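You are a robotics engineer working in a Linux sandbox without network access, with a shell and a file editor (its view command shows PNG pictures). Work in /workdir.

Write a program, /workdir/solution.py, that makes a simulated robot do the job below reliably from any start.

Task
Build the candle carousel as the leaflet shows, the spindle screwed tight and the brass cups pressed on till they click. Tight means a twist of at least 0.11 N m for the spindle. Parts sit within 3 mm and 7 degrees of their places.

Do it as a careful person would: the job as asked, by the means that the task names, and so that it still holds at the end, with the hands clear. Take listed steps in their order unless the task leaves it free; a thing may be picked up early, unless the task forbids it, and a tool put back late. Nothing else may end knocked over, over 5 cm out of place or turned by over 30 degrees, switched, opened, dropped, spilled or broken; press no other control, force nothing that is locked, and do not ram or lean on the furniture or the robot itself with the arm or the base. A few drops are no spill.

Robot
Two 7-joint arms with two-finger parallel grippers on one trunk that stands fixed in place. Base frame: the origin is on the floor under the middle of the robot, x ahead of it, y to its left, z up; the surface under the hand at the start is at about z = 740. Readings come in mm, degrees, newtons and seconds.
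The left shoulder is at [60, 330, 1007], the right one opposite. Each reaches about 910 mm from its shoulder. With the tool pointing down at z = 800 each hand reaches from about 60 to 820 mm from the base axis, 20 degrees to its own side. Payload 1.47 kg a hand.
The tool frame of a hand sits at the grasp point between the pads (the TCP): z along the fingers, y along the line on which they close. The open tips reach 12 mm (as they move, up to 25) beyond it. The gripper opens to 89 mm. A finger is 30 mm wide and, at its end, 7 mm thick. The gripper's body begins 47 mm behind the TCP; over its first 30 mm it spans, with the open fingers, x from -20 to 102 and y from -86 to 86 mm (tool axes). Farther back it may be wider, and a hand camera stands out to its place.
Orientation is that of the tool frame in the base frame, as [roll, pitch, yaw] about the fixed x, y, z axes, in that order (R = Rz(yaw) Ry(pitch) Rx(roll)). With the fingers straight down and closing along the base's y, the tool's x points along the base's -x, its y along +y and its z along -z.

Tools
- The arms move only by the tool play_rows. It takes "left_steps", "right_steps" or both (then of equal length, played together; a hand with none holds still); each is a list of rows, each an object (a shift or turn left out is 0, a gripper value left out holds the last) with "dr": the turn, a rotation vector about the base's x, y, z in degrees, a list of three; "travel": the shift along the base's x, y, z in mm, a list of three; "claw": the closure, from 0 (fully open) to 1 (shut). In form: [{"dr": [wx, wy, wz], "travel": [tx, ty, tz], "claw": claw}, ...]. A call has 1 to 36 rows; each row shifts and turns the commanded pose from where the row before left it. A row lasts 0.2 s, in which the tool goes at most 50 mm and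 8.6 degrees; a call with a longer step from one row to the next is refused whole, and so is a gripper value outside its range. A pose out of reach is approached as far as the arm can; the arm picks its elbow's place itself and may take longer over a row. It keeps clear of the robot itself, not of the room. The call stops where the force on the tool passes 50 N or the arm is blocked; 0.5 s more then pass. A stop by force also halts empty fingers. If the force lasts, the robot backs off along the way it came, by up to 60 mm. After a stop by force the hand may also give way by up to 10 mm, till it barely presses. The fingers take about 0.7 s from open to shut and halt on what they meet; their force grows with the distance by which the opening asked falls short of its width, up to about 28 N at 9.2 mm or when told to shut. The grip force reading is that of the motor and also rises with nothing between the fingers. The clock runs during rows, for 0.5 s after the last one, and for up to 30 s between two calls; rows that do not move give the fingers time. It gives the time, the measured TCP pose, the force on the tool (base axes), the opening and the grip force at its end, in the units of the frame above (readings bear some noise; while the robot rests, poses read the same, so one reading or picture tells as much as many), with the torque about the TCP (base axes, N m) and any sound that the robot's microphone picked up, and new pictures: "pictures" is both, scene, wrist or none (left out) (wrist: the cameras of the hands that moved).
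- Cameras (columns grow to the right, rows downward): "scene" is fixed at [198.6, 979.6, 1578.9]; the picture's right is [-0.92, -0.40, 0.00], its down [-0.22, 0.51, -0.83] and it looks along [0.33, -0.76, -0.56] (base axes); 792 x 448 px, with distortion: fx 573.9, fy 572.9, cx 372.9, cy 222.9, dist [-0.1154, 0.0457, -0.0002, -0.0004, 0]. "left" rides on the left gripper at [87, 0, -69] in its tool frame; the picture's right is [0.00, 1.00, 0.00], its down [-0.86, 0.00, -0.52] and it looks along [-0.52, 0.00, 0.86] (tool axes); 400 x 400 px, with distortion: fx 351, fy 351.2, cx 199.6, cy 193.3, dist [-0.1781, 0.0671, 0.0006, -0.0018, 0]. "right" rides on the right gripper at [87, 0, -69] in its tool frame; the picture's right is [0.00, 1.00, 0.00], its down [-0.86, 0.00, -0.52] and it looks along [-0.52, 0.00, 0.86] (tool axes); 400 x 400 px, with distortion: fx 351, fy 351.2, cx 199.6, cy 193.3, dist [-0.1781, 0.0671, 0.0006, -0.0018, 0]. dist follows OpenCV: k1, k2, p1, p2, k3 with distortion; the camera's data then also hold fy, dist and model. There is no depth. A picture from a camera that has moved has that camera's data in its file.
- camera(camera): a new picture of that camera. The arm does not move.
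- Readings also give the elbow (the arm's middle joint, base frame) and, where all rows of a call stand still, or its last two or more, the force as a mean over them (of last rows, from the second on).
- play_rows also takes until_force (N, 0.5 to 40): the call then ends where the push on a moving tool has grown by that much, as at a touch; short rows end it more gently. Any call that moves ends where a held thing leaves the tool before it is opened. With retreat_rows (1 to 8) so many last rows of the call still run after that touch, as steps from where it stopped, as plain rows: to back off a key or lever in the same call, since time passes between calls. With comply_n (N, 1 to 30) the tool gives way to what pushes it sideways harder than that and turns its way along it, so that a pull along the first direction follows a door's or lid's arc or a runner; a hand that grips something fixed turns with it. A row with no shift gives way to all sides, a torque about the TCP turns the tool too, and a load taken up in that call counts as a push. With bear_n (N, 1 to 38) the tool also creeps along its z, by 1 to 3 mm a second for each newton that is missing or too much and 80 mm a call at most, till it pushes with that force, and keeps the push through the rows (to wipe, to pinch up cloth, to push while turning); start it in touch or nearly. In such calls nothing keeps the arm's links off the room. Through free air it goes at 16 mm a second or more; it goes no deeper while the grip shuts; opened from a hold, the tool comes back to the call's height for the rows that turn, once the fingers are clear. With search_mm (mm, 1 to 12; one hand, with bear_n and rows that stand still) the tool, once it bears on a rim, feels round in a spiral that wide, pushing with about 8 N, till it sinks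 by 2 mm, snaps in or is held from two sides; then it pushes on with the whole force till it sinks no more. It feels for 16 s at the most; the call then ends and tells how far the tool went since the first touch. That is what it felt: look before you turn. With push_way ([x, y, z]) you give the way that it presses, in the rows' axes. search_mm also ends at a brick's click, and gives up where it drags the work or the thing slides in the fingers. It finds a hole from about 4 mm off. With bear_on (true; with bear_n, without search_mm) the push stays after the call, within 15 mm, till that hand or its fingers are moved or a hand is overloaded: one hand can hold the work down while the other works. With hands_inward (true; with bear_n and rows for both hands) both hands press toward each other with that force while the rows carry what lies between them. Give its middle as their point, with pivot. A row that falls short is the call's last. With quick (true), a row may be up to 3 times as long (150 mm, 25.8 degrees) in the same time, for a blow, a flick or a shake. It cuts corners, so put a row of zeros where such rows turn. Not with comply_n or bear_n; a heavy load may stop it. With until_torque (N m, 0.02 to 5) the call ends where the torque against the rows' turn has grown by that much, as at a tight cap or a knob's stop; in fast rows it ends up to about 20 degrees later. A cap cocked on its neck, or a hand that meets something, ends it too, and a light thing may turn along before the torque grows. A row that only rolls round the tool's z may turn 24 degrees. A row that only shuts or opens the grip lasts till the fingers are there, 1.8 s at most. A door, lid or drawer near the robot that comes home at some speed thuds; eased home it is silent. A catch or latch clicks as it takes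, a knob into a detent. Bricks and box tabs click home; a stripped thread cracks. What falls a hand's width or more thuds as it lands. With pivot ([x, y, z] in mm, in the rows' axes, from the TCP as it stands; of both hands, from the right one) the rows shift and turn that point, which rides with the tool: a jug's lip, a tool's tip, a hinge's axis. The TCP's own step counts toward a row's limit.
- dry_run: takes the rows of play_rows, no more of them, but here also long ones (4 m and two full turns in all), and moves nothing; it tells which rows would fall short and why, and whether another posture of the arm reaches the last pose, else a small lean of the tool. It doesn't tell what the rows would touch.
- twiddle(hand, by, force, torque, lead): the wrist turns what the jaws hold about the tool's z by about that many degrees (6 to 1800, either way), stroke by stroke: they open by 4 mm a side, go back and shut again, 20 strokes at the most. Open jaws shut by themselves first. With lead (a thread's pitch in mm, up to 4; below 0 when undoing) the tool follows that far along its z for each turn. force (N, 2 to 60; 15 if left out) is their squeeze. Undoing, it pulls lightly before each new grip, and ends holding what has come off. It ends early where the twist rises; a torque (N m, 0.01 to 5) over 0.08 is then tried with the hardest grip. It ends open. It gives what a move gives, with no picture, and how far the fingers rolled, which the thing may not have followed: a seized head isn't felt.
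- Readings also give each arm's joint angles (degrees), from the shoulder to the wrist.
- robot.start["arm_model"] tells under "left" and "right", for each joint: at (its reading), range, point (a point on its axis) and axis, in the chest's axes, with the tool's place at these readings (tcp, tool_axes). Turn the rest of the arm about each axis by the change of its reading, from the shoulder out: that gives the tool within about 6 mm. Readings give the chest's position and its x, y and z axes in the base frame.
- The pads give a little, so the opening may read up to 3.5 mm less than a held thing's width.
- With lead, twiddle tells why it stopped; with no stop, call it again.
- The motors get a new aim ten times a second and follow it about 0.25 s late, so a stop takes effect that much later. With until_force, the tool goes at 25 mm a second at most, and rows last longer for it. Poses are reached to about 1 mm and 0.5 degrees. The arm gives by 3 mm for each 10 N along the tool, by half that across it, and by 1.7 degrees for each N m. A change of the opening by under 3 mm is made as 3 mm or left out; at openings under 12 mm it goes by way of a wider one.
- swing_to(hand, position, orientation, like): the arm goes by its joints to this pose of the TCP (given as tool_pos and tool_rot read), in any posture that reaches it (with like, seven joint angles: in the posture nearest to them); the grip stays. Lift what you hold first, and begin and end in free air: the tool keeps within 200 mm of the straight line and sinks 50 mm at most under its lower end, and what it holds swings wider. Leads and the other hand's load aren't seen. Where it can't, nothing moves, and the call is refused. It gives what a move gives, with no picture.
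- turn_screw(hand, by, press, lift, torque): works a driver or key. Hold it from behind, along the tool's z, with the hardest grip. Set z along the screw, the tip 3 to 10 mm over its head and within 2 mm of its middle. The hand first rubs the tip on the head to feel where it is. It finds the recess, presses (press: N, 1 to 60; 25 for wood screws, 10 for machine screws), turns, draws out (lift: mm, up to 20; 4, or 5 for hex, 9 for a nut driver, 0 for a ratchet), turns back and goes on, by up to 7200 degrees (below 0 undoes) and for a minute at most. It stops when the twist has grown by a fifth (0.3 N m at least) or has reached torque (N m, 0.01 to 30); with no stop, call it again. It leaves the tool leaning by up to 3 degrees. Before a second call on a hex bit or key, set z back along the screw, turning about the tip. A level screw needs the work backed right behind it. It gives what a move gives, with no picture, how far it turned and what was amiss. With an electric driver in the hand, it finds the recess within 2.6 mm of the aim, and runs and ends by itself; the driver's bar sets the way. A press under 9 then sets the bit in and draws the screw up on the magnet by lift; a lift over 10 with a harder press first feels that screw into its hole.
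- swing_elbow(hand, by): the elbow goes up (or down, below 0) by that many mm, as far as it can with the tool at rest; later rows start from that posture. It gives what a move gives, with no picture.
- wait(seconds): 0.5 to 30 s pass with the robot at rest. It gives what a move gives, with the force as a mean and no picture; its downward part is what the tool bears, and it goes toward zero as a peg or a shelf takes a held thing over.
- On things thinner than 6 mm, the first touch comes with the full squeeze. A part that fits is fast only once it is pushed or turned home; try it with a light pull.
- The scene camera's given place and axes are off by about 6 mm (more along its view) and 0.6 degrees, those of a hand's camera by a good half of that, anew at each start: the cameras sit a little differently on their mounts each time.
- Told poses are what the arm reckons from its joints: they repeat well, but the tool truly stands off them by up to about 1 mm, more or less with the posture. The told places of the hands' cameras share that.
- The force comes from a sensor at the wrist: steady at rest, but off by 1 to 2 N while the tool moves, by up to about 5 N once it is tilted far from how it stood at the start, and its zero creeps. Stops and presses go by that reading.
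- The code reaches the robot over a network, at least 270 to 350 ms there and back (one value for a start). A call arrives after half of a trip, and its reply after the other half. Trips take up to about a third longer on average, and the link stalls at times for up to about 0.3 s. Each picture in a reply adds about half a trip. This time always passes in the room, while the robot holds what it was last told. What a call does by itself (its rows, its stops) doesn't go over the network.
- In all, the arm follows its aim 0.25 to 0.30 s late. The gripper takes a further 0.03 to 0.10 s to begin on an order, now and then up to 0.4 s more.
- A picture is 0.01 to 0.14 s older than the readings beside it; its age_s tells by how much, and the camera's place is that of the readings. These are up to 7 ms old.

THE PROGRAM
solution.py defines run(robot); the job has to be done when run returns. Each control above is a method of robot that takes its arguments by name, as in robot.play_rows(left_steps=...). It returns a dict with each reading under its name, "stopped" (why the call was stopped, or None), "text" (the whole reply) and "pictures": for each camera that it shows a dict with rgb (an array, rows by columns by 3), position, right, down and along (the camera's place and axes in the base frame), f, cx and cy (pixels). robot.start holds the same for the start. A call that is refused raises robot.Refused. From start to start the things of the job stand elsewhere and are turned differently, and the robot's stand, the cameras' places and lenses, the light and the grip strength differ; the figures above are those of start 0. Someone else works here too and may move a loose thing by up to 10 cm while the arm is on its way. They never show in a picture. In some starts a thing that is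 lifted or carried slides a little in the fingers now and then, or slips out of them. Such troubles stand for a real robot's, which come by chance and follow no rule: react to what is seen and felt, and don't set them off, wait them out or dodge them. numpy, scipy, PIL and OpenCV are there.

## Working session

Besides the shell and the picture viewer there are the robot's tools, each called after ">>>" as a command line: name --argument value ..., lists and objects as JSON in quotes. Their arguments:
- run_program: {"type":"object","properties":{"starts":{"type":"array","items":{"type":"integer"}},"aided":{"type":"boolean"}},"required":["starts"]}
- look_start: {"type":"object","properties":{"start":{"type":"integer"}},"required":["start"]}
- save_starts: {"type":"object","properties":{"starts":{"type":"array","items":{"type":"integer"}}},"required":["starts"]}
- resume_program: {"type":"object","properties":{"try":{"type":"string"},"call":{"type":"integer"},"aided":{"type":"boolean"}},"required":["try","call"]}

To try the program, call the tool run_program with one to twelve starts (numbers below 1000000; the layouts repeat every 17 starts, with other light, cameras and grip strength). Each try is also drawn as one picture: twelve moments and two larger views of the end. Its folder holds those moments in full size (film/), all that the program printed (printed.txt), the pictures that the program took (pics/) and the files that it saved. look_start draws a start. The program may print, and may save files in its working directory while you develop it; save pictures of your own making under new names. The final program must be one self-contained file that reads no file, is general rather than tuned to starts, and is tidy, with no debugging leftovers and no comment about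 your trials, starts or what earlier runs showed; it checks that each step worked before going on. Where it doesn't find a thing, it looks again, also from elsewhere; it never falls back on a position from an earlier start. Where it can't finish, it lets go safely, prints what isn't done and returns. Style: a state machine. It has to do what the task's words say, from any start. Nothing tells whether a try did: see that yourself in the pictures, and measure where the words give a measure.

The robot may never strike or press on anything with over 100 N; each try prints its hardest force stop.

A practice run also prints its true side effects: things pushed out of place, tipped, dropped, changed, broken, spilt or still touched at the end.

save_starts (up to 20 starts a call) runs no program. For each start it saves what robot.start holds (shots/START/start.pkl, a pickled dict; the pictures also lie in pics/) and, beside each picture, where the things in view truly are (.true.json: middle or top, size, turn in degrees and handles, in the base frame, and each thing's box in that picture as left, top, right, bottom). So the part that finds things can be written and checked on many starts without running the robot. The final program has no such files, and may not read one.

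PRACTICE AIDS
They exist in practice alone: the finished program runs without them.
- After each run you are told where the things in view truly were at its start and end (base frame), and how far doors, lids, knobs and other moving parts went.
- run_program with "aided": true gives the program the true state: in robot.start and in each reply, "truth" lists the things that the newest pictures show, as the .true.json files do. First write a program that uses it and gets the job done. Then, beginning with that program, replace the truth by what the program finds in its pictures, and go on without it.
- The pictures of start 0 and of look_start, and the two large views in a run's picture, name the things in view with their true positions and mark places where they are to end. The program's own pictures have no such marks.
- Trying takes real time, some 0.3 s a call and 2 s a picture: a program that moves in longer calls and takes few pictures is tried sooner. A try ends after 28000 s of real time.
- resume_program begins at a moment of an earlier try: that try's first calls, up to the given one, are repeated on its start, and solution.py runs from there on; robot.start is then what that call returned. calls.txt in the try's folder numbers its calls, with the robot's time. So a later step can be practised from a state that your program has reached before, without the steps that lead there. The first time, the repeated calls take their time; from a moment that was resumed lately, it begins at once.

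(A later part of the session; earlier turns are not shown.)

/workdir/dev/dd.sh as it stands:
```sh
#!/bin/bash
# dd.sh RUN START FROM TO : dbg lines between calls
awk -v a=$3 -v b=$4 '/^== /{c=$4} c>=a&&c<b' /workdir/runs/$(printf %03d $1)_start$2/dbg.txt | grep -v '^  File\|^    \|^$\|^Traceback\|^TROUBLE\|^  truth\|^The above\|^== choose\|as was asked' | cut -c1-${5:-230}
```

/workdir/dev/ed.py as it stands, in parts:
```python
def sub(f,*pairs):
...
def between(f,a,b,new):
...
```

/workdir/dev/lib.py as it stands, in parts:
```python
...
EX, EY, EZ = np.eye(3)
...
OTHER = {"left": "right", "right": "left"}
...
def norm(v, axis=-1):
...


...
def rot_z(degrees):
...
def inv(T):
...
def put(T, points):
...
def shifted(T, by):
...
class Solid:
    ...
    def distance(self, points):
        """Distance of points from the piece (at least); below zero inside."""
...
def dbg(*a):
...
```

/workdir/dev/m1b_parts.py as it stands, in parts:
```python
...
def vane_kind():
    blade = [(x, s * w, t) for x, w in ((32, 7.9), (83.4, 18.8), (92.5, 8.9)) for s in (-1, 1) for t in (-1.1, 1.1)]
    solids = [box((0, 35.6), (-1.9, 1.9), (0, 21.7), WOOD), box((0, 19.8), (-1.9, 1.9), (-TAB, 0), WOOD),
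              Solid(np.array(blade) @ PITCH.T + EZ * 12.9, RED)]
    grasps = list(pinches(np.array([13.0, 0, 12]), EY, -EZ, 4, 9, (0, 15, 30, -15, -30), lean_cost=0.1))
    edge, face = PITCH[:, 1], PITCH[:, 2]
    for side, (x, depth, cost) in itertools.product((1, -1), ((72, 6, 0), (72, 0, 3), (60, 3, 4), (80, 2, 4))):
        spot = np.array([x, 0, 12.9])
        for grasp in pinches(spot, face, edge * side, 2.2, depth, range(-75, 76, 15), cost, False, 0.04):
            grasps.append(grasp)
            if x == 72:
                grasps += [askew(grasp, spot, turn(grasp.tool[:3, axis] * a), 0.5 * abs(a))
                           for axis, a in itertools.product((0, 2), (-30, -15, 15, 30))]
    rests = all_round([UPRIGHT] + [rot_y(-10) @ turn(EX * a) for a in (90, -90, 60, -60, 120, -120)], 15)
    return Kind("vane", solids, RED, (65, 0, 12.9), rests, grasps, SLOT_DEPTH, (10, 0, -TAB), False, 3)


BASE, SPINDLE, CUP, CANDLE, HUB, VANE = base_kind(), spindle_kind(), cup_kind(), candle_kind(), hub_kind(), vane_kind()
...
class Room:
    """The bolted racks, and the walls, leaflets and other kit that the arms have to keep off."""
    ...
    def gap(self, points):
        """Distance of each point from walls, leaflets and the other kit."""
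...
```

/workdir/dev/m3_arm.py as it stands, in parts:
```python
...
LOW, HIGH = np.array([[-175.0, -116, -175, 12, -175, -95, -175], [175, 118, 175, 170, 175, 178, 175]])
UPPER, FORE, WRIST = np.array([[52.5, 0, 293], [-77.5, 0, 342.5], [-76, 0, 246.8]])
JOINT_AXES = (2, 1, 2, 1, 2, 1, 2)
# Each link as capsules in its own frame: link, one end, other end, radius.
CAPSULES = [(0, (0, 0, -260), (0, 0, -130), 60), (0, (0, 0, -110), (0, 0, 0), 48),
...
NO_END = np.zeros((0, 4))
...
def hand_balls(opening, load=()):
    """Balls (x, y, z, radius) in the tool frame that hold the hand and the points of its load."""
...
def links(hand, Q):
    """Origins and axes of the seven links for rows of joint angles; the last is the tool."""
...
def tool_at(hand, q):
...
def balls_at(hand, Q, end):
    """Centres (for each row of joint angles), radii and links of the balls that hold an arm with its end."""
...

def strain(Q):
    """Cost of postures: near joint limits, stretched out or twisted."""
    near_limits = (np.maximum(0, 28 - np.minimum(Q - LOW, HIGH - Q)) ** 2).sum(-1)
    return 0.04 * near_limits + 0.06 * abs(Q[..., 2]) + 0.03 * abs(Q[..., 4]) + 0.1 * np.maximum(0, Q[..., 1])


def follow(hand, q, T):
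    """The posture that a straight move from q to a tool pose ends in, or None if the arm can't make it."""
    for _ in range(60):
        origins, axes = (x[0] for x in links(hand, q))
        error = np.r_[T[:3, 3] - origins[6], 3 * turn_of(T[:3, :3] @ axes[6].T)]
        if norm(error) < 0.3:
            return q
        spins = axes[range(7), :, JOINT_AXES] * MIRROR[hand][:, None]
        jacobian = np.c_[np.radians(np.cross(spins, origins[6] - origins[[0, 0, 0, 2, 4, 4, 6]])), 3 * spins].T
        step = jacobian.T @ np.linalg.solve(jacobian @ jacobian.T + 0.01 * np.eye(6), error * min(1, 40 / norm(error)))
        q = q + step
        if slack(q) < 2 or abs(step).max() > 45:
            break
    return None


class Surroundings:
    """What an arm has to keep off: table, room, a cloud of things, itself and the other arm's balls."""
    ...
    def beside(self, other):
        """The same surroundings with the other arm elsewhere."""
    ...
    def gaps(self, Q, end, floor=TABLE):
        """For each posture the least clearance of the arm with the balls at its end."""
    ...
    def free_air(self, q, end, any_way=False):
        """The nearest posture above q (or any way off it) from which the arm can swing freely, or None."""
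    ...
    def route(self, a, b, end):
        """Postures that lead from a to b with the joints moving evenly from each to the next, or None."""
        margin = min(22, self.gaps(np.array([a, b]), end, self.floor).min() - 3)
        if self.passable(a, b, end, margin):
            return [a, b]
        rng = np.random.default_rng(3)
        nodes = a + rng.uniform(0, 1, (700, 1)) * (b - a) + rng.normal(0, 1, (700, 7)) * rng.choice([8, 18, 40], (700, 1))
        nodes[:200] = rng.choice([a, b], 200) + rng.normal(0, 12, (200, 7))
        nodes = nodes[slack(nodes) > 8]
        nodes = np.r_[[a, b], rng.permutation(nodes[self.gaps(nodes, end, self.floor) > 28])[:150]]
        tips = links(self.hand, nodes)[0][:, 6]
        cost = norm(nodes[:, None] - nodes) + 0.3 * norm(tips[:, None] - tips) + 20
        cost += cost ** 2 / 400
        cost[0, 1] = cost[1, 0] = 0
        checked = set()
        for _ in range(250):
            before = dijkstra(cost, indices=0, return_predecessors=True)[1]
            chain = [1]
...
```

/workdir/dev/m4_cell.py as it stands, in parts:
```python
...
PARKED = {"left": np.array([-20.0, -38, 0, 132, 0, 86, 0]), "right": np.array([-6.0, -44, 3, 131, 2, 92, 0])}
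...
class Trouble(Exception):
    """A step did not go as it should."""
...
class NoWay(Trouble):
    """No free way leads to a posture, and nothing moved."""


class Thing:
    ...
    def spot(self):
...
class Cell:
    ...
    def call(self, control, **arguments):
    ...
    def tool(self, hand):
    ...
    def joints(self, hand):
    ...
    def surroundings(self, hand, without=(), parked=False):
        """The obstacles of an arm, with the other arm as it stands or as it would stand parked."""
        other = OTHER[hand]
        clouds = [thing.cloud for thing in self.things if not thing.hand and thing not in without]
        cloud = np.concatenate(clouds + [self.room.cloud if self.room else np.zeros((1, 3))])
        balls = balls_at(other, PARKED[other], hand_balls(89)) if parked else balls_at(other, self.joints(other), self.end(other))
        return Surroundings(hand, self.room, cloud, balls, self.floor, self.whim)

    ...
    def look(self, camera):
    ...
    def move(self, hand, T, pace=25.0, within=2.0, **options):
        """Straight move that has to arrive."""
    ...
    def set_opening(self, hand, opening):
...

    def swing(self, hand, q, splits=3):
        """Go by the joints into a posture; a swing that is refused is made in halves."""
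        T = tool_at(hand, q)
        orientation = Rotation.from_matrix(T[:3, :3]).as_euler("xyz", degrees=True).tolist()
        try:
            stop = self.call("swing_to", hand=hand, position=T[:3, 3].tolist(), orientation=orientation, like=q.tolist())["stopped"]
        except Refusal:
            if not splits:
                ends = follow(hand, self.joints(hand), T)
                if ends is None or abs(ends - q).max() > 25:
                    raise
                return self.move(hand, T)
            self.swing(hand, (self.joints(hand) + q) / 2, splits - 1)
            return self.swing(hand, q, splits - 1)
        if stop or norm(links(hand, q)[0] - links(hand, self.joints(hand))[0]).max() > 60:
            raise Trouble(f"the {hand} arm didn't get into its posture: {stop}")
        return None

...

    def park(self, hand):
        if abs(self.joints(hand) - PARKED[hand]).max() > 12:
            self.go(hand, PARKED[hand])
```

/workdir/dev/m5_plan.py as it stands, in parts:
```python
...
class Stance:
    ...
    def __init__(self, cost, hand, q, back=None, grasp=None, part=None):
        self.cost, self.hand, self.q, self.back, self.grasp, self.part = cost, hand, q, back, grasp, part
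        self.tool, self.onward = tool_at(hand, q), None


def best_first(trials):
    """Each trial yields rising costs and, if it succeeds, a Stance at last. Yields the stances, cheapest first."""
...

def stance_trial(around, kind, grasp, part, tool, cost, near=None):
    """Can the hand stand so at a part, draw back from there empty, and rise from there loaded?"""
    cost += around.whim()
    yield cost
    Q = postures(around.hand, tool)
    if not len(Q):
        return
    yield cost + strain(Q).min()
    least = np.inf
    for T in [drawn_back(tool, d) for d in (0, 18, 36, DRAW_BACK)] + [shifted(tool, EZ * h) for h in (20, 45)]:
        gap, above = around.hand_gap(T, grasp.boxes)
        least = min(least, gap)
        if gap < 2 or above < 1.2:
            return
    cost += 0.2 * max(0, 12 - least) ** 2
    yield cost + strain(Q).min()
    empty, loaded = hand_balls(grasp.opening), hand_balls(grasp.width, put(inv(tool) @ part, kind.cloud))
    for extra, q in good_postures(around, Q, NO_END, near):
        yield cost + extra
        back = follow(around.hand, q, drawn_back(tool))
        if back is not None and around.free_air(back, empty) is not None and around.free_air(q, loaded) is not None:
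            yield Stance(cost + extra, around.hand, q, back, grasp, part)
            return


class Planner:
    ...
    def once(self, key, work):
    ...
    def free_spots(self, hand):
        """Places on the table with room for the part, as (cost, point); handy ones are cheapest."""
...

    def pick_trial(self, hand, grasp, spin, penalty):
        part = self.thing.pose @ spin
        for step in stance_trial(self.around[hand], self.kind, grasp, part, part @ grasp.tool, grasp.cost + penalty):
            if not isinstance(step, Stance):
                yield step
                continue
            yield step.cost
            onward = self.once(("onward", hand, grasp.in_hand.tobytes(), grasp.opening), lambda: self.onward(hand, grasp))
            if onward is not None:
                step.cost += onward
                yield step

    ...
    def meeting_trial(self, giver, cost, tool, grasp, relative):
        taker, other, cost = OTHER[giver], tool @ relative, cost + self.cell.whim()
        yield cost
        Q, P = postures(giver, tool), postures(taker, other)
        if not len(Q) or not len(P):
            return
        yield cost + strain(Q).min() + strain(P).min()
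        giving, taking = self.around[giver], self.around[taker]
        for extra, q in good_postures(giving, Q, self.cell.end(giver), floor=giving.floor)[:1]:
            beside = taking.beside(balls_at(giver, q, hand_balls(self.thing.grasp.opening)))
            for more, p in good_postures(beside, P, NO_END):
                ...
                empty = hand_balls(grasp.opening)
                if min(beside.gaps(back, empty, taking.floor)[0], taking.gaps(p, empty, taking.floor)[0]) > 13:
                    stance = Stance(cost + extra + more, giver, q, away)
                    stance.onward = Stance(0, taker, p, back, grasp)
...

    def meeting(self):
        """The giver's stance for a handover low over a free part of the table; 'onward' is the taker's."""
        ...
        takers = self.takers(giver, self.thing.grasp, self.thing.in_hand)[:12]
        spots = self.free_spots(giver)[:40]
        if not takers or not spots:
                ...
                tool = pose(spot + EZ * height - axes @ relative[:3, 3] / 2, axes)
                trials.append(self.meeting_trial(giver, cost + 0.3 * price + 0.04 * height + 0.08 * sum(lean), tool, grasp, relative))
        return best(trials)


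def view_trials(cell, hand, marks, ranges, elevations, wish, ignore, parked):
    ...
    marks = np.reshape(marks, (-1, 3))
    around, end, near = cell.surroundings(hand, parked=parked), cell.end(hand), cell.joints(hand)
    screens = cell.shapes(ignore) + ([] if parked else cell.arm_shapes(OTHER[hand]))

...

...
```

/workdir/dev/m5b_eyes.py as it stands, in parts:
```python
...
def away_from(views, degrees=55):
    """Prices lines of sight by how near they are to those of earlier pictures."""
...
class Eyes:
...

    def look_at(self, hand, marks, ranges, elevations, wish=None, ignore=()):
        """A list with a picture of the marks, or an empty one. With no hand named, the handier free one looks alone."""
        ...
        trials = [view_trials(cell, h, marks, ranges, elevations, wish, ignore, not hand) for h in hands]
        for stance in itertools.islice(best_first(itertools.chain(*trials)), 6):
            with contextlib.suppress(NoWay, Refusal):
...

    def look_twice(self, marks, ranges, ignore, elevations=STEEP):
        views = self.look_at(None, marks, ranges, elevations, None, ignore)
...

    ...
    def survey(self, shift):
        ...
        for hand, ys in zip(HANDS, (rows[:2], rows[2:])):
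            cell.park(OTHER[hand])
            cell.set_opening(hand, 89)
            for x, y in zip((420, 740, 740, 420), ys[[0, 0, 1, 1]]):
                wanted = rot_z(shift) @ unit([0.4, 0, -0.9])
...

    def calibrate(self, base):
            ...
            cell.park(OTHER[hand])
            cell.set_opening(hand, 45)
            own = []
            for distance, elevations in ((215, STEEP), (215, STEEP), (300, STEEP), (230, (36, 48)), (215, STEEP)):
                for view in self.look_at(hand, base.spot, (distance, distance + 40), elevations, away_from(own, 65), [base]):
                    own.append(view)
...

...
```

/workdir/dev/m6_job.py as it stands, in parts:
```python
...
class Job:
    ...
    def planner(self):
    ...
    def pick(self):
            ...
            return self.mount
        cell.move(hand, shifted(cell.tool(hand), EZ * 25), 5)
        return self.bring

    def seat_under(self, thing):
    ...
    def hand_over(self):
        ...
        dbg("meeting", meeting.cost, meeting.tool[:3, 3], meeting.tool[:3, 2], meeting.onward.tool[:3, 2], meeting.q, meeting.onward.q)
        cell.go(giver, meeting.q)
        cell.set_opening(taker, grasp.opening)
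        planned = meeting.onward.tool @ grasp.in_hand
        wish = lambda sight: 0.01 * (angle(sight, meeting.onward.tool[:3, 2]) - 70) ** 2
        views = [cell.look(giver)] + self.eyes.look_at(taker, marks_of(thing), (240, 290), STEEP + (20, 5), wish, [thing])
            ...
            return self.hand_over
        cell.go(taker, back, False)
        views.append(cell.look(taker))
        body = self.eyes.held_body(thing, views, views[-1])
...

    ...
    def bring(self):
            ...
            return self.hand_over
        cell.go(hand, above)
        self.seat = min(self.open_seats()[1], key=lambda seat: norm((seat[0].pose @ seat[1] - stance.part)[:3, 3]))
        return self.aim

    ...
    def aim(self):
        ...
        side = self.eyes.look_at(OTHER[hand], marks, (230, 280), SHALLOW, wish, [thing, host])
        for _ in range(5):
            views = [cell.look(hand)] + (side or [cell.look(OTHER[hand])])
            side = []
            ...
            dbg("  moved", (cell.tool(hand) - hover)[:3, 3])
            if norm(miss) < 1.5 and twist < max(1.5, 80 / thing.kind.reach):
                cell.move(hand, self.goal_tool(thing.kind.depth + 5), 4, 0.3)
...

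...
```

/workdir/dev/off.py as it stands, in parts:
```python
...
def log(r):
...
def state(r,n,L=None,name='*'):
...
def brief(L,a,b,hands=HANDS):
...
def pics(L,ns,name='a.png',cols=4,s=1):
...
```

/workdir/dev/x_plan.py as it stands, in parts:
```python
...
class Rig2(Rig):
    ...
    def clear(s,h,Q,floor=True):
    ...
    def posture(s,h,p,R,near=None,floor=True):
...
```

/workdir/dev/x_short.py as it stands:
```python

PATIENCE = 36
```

```bash
cd /workdir/dev
python3 - <<'P'
from ed import *
between('m3_arm.py','def strain(Q):','def follow','''def strain(Q):
    """Cost of postures: near joint limits, stretched out, twisted, leaning back or with the wrist bent backward."""
    near_limits = (np.maximum(0, 28 - np.minimum(Q - LOW, HIGH - Q)) ** 2).sum(-1)
    odd = (np.maximum(0, abs(Q[..., :3] - [25, 30, 0]) - [55, 75, 35]) ** 2).sum(-1)
    backward = 4 * (Q[..., 5] < BENT_BACK) + 0.1 * np.maximum(0, BENT_BACK - Q[..., 5])
    return 0.04 * near_limits + 0.008 * odd + backward + 0.06 * abs(Q[..., 2]) + 0.03 * abs(Q[..., 4]) + 0.1 * np.maximum(0, Q[..., 1])


def steps_between(a, b):
    """Postures that split a swing into pieces which the robot takes as meant: short ones where the wrist bends back."""
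    longest = [20] * 6 + [40] if min(a[5], b[5]) < BENT_BACK else [70] * 6 + [150]
    if (abs(b - a) <= longest).all():
        return [b]
    return steps_between(a, (a + b) / 2) + steps_between((a + b) / 2, b)


''')
sub('m3_arm.py','JOINT_AXES = (2, 1, 2, 1, 2, 1, 2)\n','JOINT_AXES, BENT_BACK = (2, 1, 2, 1, 2, 1, 2), 10\n',
'''        nodes[:200] = rng.choice([a, b], 200) + rng.normal(0, 12, (200, 7))
''','''        nodes[:200] = rng.choice([a, b], 200) + rng.normal(0, 12, (200, 7))
        nodes[200:400, :4] = rng.uniform([-30, -60, -30, 50], [70, 20, 30, 140], (200, 4))
''')
between('m4_cell.py','    def swing(self','    def park','''    def swing(self, hand, q, splits=2):
        """Go by the joints into a posture, in halves if that is refused. Tells whether the arm is in that posture."""
        T = tool_at(hand, q)
        orientation = Rotation.from_matrix(T[:3, :3]).as_euler("xyz", degrees=True).tolist()
        try:
            stop = self.call("swing_to", hand=hand, position=T[:3, 3].tolist(), orientation=orientation, like=q.tolist())["stopped"]
        except Refusal:
            if not splits:
                raise
            return self.swing(hand, (self.joints(hand) + q) / 2, splits - 1) and self.swing(hand, q, splits - 1)
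        if stop:
            raise Trouble(f"the {hand} arm was stopped: {stop}")
        return norm(links(hand, q)[0] - links(hand, self.joints(hand))[0]).max() < 50

    def go(self, hand, q, make_way=True):
        """Rise into free air, swing over and come down into a posture. The other arm is parked if need be."""
        for _ in range(3):
            end, around = self.end(hand), self.surroundings(hand)
            start, goal = around.free_air(self.joints(hand), end, True), around.free_air(q, end)
            route = None if start is None or goal is None else around.route(start, goal, end)
            if route:
                self.move(hand, tool_at(hand, start))
                if all(self.swing(hand, step) for a, b in zip(route, route[1:]) for step in steps_between(a, b)):
                    return self.move(hand, tool_at(hand, q))
            elif make_way:
                make_way = False
                self.go(OTHER[hand], PARKED[OTHER[hand]], False)
            else:
                break
        raise NoWay(f"no free way for the {hand} arm")

''')
sub('m4_cell.py','"""No free way leads to a posture, and nothing moved."""','"""No free way leads to a posture."""',
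'''        balls = balls_at(other, PARKED[other], hand_balls(89)) if parked else balls_at(other, self.joints(other), self.end(other))
        return Surroundings(hand, self.room, cloud, balls, self.floor, self.whim)''',
'''        q, end = (PARKED[other], hand_balls(89)) if parked else (self.joints(other), self.end(other))
        centres, radii, _ = balls_at(other, q, end)
        return Surroundings(hand, self.room, cloud, (centres, radii + 7), self.floor, self.whim)''')
sub('m5_plan.py','''                if min(beside.gaps(back, empty, taking.floor)[0], taking.gaps(p, empty, taking.floor)[0]) > 13:
''','''                gaps = beside.gaps(back, empty, taking.floor), taking.gaps(p, empty, taking.floor), giving.gaps(away, empty, giving.floor)
                if np.min(gaps) > 13:
''','cost + 0.3 * price + 0.04 * height + 0.08 * sum(lean), tool','cost + 0.3 * price + 0.04 * (height + abs(spot[1])) + 0.08 * sum(lean), tool',
'spots = self.free_spots(giver)[:40]','spots = self.free_spots(giver)[:80]',
'around, end, near = cell.surroundings(hand, parked=parked), cell.end(hand), cell.joints(hand)','around, end, near = cell.surroundings(hand, parked=parked), hand_balls(89), cell.joints(hand)',
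'''def stance_trial(around, kind, grasp, part, tool, cost, near=None):
    """Can the hand stand so at a part, draw back from there empty, and rise from there loaded?"""''',
'''def stance_trial(around, kind, grasp, part, tool, cost, near=None, slide=0 * EX):
    """Can the hand stand so at a part, draw back from there empty, and slide and rise from there loaded?"""''',
'[shifted(tool, EZ * h) for h in (20, 45)]:','[shifted(tool, slide + EZ * h) for h in (3, 20, 45)]:',
'''    def pick_trial(self, hand, grasp, spin, penalty):
        part = self.thing.pose @ spin
        for step in stance_trial(self.around[hand], self.kind, grasp, part, part @ grasp.tool, grasp.cost + penalty):
''','''    def depth_in(self, shapes, shifts):
        """How deep the part gets into any of the shapes at the shifts; below zero if it stays clear."""
        points = (self.thing.cloud + np.array(shifts)[:, None]).reshape(-1, 3)
        return -min((solid.distance(put(inv(T), points)).min() for solids, T in shapes for solid in solids), default=np.inf)

    def way_out(self):
        """The level slide that the part needs to get from under other loose parts."""
        near = [(t.kind.solids, t.pose) for t in self.cell.things if t.loose and t is not self.thing
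                and norm(t.spot - self.thing.spot) < t.kind.reach + self.kind.reach + 60]
        racks = [(Room.RACKS, self.cell.room.pose)]
        allowed = [max(self.depth_in(shapes, [0 * EX]), -2) + 0.5 for shapes in (near, near + racks)]
        for slide in [0 * EX] + [rot_z(a) @ EX * length for length in (15, 30, 50, 70) for a in range(0, 360, 30)]:
            if self.depth_in(near, slide + np.outer(range(3, 60, 3), EZ)) < allowed[0]:
                if not slide.any() or self.depth_in(near + racks, np.linspace(0 * EX, slide, 12) + EZ) < allowed[1]:
                    return slide
        return 0 * EX

    def pick_trial(self, hand, grasp, spin, penalty):
        part, slide = self.thing.pose @ spin, self.once("way out", self.way_out)
        for step in stance_trial(self.around[hand], self.kind, grasp, part, part @ grasp.tool, grasp.cost + penalty, None, slide):
''','''                step.cost += onward
''','''                step.cost, step.slide = step.cost + onward, slide
''','self.tool, self.onward = tool_at(hand, q), None','self.tool, self.onward, self.slide = tool_at(hand, q), None, None')
between('m5b_eyes.py','        for stance in itertools.islice','    def look_twice','''        failed = []
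        for stance in itertools.islice(best_first(itertools.chain(*trials)), 60):
            if len(failed) < 5 and all(other.hand != stance.hand or abs(other.q - stance.q)[:6].max() > 25 for other in failed):
                with contextlib.suppress(NoWay, Refusal):
                    if not hand:
                        cell.park(OTHER[stance.hand])
                    cell.go(stance.hand, stance.q, False)
                    cell.set_opening(stance.hand, opening)
                    return [cell.look(stance.hand)]
                failed.append(stance)
        return []

''')
sub('m5b_eyes.py','def look_at(self, hand, marks, ranges, elevations, wish=None, ignore=()):','def look_at(self, hand, marks, ranges, elevations, wish=None, ignore=(), opening=89):',
'''            cell.set_opening(hand, 89)
''','','''            cell.set_opening(hand, 45)
''','','away_from(own, 65), [base]):','away_from(own, 65), [base], 45):')
sub('m6_job.py','''        cell.move(hand, shifted(cell.tool(hand), EZ * 25), 5)
        return self.bring
''','''        dbg("  slide", stance.slide)
        if stance.slide.any():
            cell.move(hand, shifted(cell.tool(hand), stance.slide + EZ * 2), 4)
        cell.move(hand, shifted(cell.tool(hand), EZ * 25), 5)
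        return self.bring
''','''        cell.go(giver, meeting.q)
        cell.set_opening(taker, grasp.opening)
''','''        cell.park(taker)
        cell.go(giver, meeting.q)
''','''        cell.go(taker, back, False)
''','''        cell.set_opening(taker, grasp.opening)
        cell.go(taker, back, False)
''','''        cell.go(hand, above)
        self.seat''','''        cell.park(OTHER[hand])
        cell.go(hand, above)
        self.seat''',
'''        for _ in range(5):
            views = [cell.look(hand)]''','''        if not side:
            raise Trouble(f"the {OTHER[hand]} camera gets no view of the seat")
        for leeway in (1, 1, 1.3, 1.7, 2.5):
            views = [cell.look(hand)]''',
'if norm(miss) < 1.5 and twist < max(1.5, 80 / thing.kind.reach):','if norm(miss) < 1.5 * leeway and twist < max(1.5, 80 / thing.kind.reach) * leeway:')
sub('m1b_parts.py','((72, 6, 0), (72, 0, 3), (60, 3, 4), (80, 2, 4))):','((72, 6, 0), (72, 0, 3), (60, 3, 4), (80, 2, 4), (80, -6, 8))):',
'            if x == 72:\n','            if x == 72 or depth < 0:\n')
P
cat > t7.py <<'E'
from off import *
L=log((18,1))
job,st=state((18,1),759,name='inspect'); cell=job.cell
for n in (757,758,832,833):
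    q=np.array(L[n][2]['right_joint angles']); c,r,l=balls_at('right',q,NO_END); print(n,(cell.room.gap(c[0])-r).min())
print(len(VANE.grasps))
for r,n in (((18,1),946),((18,1),678),((18,3),957),((18,2),77)):
    job,st=state(r,n,name='pick'); job.cell.unrest=0; t=time.time(); p=job.planner(); s=p.pick([])
    print(r,n,s and (s.hand,job.thing.kind.grasps.index(s.grasp),s.cost,s.slide,s.q.round(),s.tool[:3,2].round(2)),time.time()-t)
E
./build.sh - x_short.py; python3 t7.py
```

```text
2346 lines
757 28.78696211840304
758 -3.9466337361254773
832 28.03781273844413
833 0.6784420881585902
580
(18, 1) 946 None 1.4188024997711182
(18, 1) 678 ('right', 68, np.float64(44.56212272694823), array([0., 0., 0.]), array([ 21.,  36.,  -6., 105., -46.,  32.,  10.]), array([ 0.36, -0.35, -0.87])) 2.0015456676483154
(18, 3) 957 ('right', 267, np.float64(80.50295028097203), array([0., 0., 0.]), array([   7.,   59.,    3.,   71.,   73.,   46., -122.]), array([ 0.29,  0.77, -0.57])) 0.9166960716247559
(18, 2) 77 ('right', 11, np.float64(28.44724925886031), array([15.        , 25.98076211,  0.        ]), array([ 19.,  61.,   1.,  64.,  16.,  33., -68.]), array([ 0.31,  0.29, -0.91])) 1.3043479919433594
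```

```bash
cd /workdir/dev; ls -la; wc -l m*.py x_*.py; cat build.sh; ls /workdir/runs | tail; free -m; nproc
```

```text
total 392
drwxr-xr-x 2 agent agent   4096 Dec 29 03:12 .
drwxr-xr-x 8 agent agent   4096 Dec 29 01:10 ..
-rwxr-xr-x 1 agent agent    690 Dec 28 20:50 build.sh
-rwxr-xr-x 1 agent agent    278 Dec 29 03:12 dd.sh
-rw-r--r-- 1 agent agent   5776 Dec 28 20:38 dims.py
-rw-r--r-- 1 agent agent   1542 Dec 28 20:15 e1.py
-rw-r--r-- 1 agent agent   1274 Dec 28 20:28 e2.py
-rw-r--r-- 1 agent agent    935 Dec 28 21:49 e3.py
-rw-r--r-- 1 agent agent   1010 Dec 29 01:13 e4.py
-rw-r--r-- 1 agent agent    311 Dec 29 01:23 ed.py
-rw-r--r-- 1 agent agent   1443 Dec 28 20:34 f1.pkl
-rw-r--r-- 1 agent agent   1251 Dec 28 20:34 f1.py
-rw-r--r-- 1 agent agent   2065 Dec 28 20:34 f2.pkl
-rw-r--r-- 1 agent agent   1812 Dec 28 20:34 f2.py
-rw-r--r-- 1 agent agent   2061 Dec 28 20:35 f3.py
-rw-r--r-- 1 agent agent 118568 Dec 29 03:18 lib.py
-rw-r--r-- 1 agent agent   4520 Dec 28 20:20 lib0.py
-rw-r--r-- 1 agent agent   2418 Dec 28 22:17 m0_head.py
-rw-r--r-- 1 agent agent   2924 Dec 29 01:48 m1a_solid.py
-rw-r--r-- 1 agent agent  13093 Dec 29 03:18 m1b_parts.py
-rw-r--r-- 1 agent agent   8494 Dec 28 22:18 m2_view.py
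-rw-r--r-- 1 agent agent  14663 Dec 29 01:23 m2b_fit.py
-rw-r--r-- 1 agent agent  10951 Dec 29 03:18 m3_arm.py
-rw-r--r-- 1 agent agent  10035 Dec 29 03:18 m4_cell.py
-rw-r--r-- 1 agent agent  11964 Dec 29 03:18 m5_plan.py
-rw-r--r-- 1 agent agent  16497 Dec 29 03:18 m5b_eyes.py
-rw-r--r-- 1 agent agent  23119 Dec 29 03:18 m6_job.py
-rw-r--r-- 1 agent agent   3758 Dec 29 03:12 off.py
-rw-r--r-- 1 agent agent   1669 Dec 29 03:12 sm.py
-rw-r--r-- 1 agent agent   1167 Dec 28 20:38 t1.py
-rw-r--r-- 1 agent agent   1145 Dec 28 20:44 t2.py
-rw-r--r-- 1 agent agent    336 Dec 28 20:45 t3.py
-rw-r--r-- 1 agent agent    440 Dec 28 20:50 t4.py
-rw-r--r-- 1 agent agent    382 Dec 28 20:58 t5.py
-rw-r--r-- 1 agent agent    500 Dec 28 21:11 t6.py
-rw-r--r-- 1 agent agent    553 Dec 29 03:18 t7.py
-rw-r--r-- 1 agent agent   1703 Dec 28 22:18 t8.py
-rw-r--r-- 1 agent agent   1863 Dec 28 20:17 tools.py
-rw-r--r-- 1 agent agent   2076 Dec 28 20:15 x_base.py
-rw-r--r-- 1 agent agent   4380 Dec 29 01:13 x_dev.py
-rw-r--r-- 1 agent agent   3157 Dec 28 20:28 x_kin.py
-rw-r--r-- 1 agent agent   2704 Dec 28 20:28 x_plan.py
-rw-r--r-- 1 agent agent     15 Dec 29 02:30 x_short.py
   104 m0_head.py
    61 m1a_solid.py
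   247 m1b_parts.py
   157 m2_view.py
   269 m2b_fit.py
   201 m3_arm.py
   221 m4_cell.py
   225 m5_plan.py
   297 m5b_eyes.py
   466 m6_job.py
    43 x_base.py
    81 x_dev.py
    53 x_kin.py
    48 x_plan.py
     2 x_short.py
  2475 total
#!/bin/bash
# build.sh [final | resume-state-file] [extra.py]
cd /workdir/dev
python3 - "$@" <<'P'
import sys,re
parts=['m0_head','m1a_solid','m1b_parts','m2_view','m2b_fit','m3_arm','m4_cell','m5_plan','m5b_eyes','m6_job']
src='\n\n\n'.join(open(p+'.py').read().strip('\n') for p in parts)+'\n'
dev=src+'\n\n'+open('x_dev.py').read()
open('lib.py','w').write(dev+'\nOFFLINE = True\n')
a=sys.argv[1:]
if a and a[0]=='final': out=re.sub(r'(?m)^ *dbg(_state)?\(.*\n','',src)
else:
    out=dev
    if a and a[0]!='-': out+='\nRESUME = %r\n'%a[0]
    if len(a)>1: out+=open(a[1]).read()
compile(out,'solution','exec')
open('../solution.py','w').write(out)
print(len(out.split('\n')),'lines')
P
011_start0
012_start0
013_start0
014_start0
015_start0
016_start0
017_start0
018_start1
018_start2
018_start3
               total        used        free      shared  buff/cache   available
Mem:            3984         348        3432          13         428        3636
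Swap:              0           0           0
2
```

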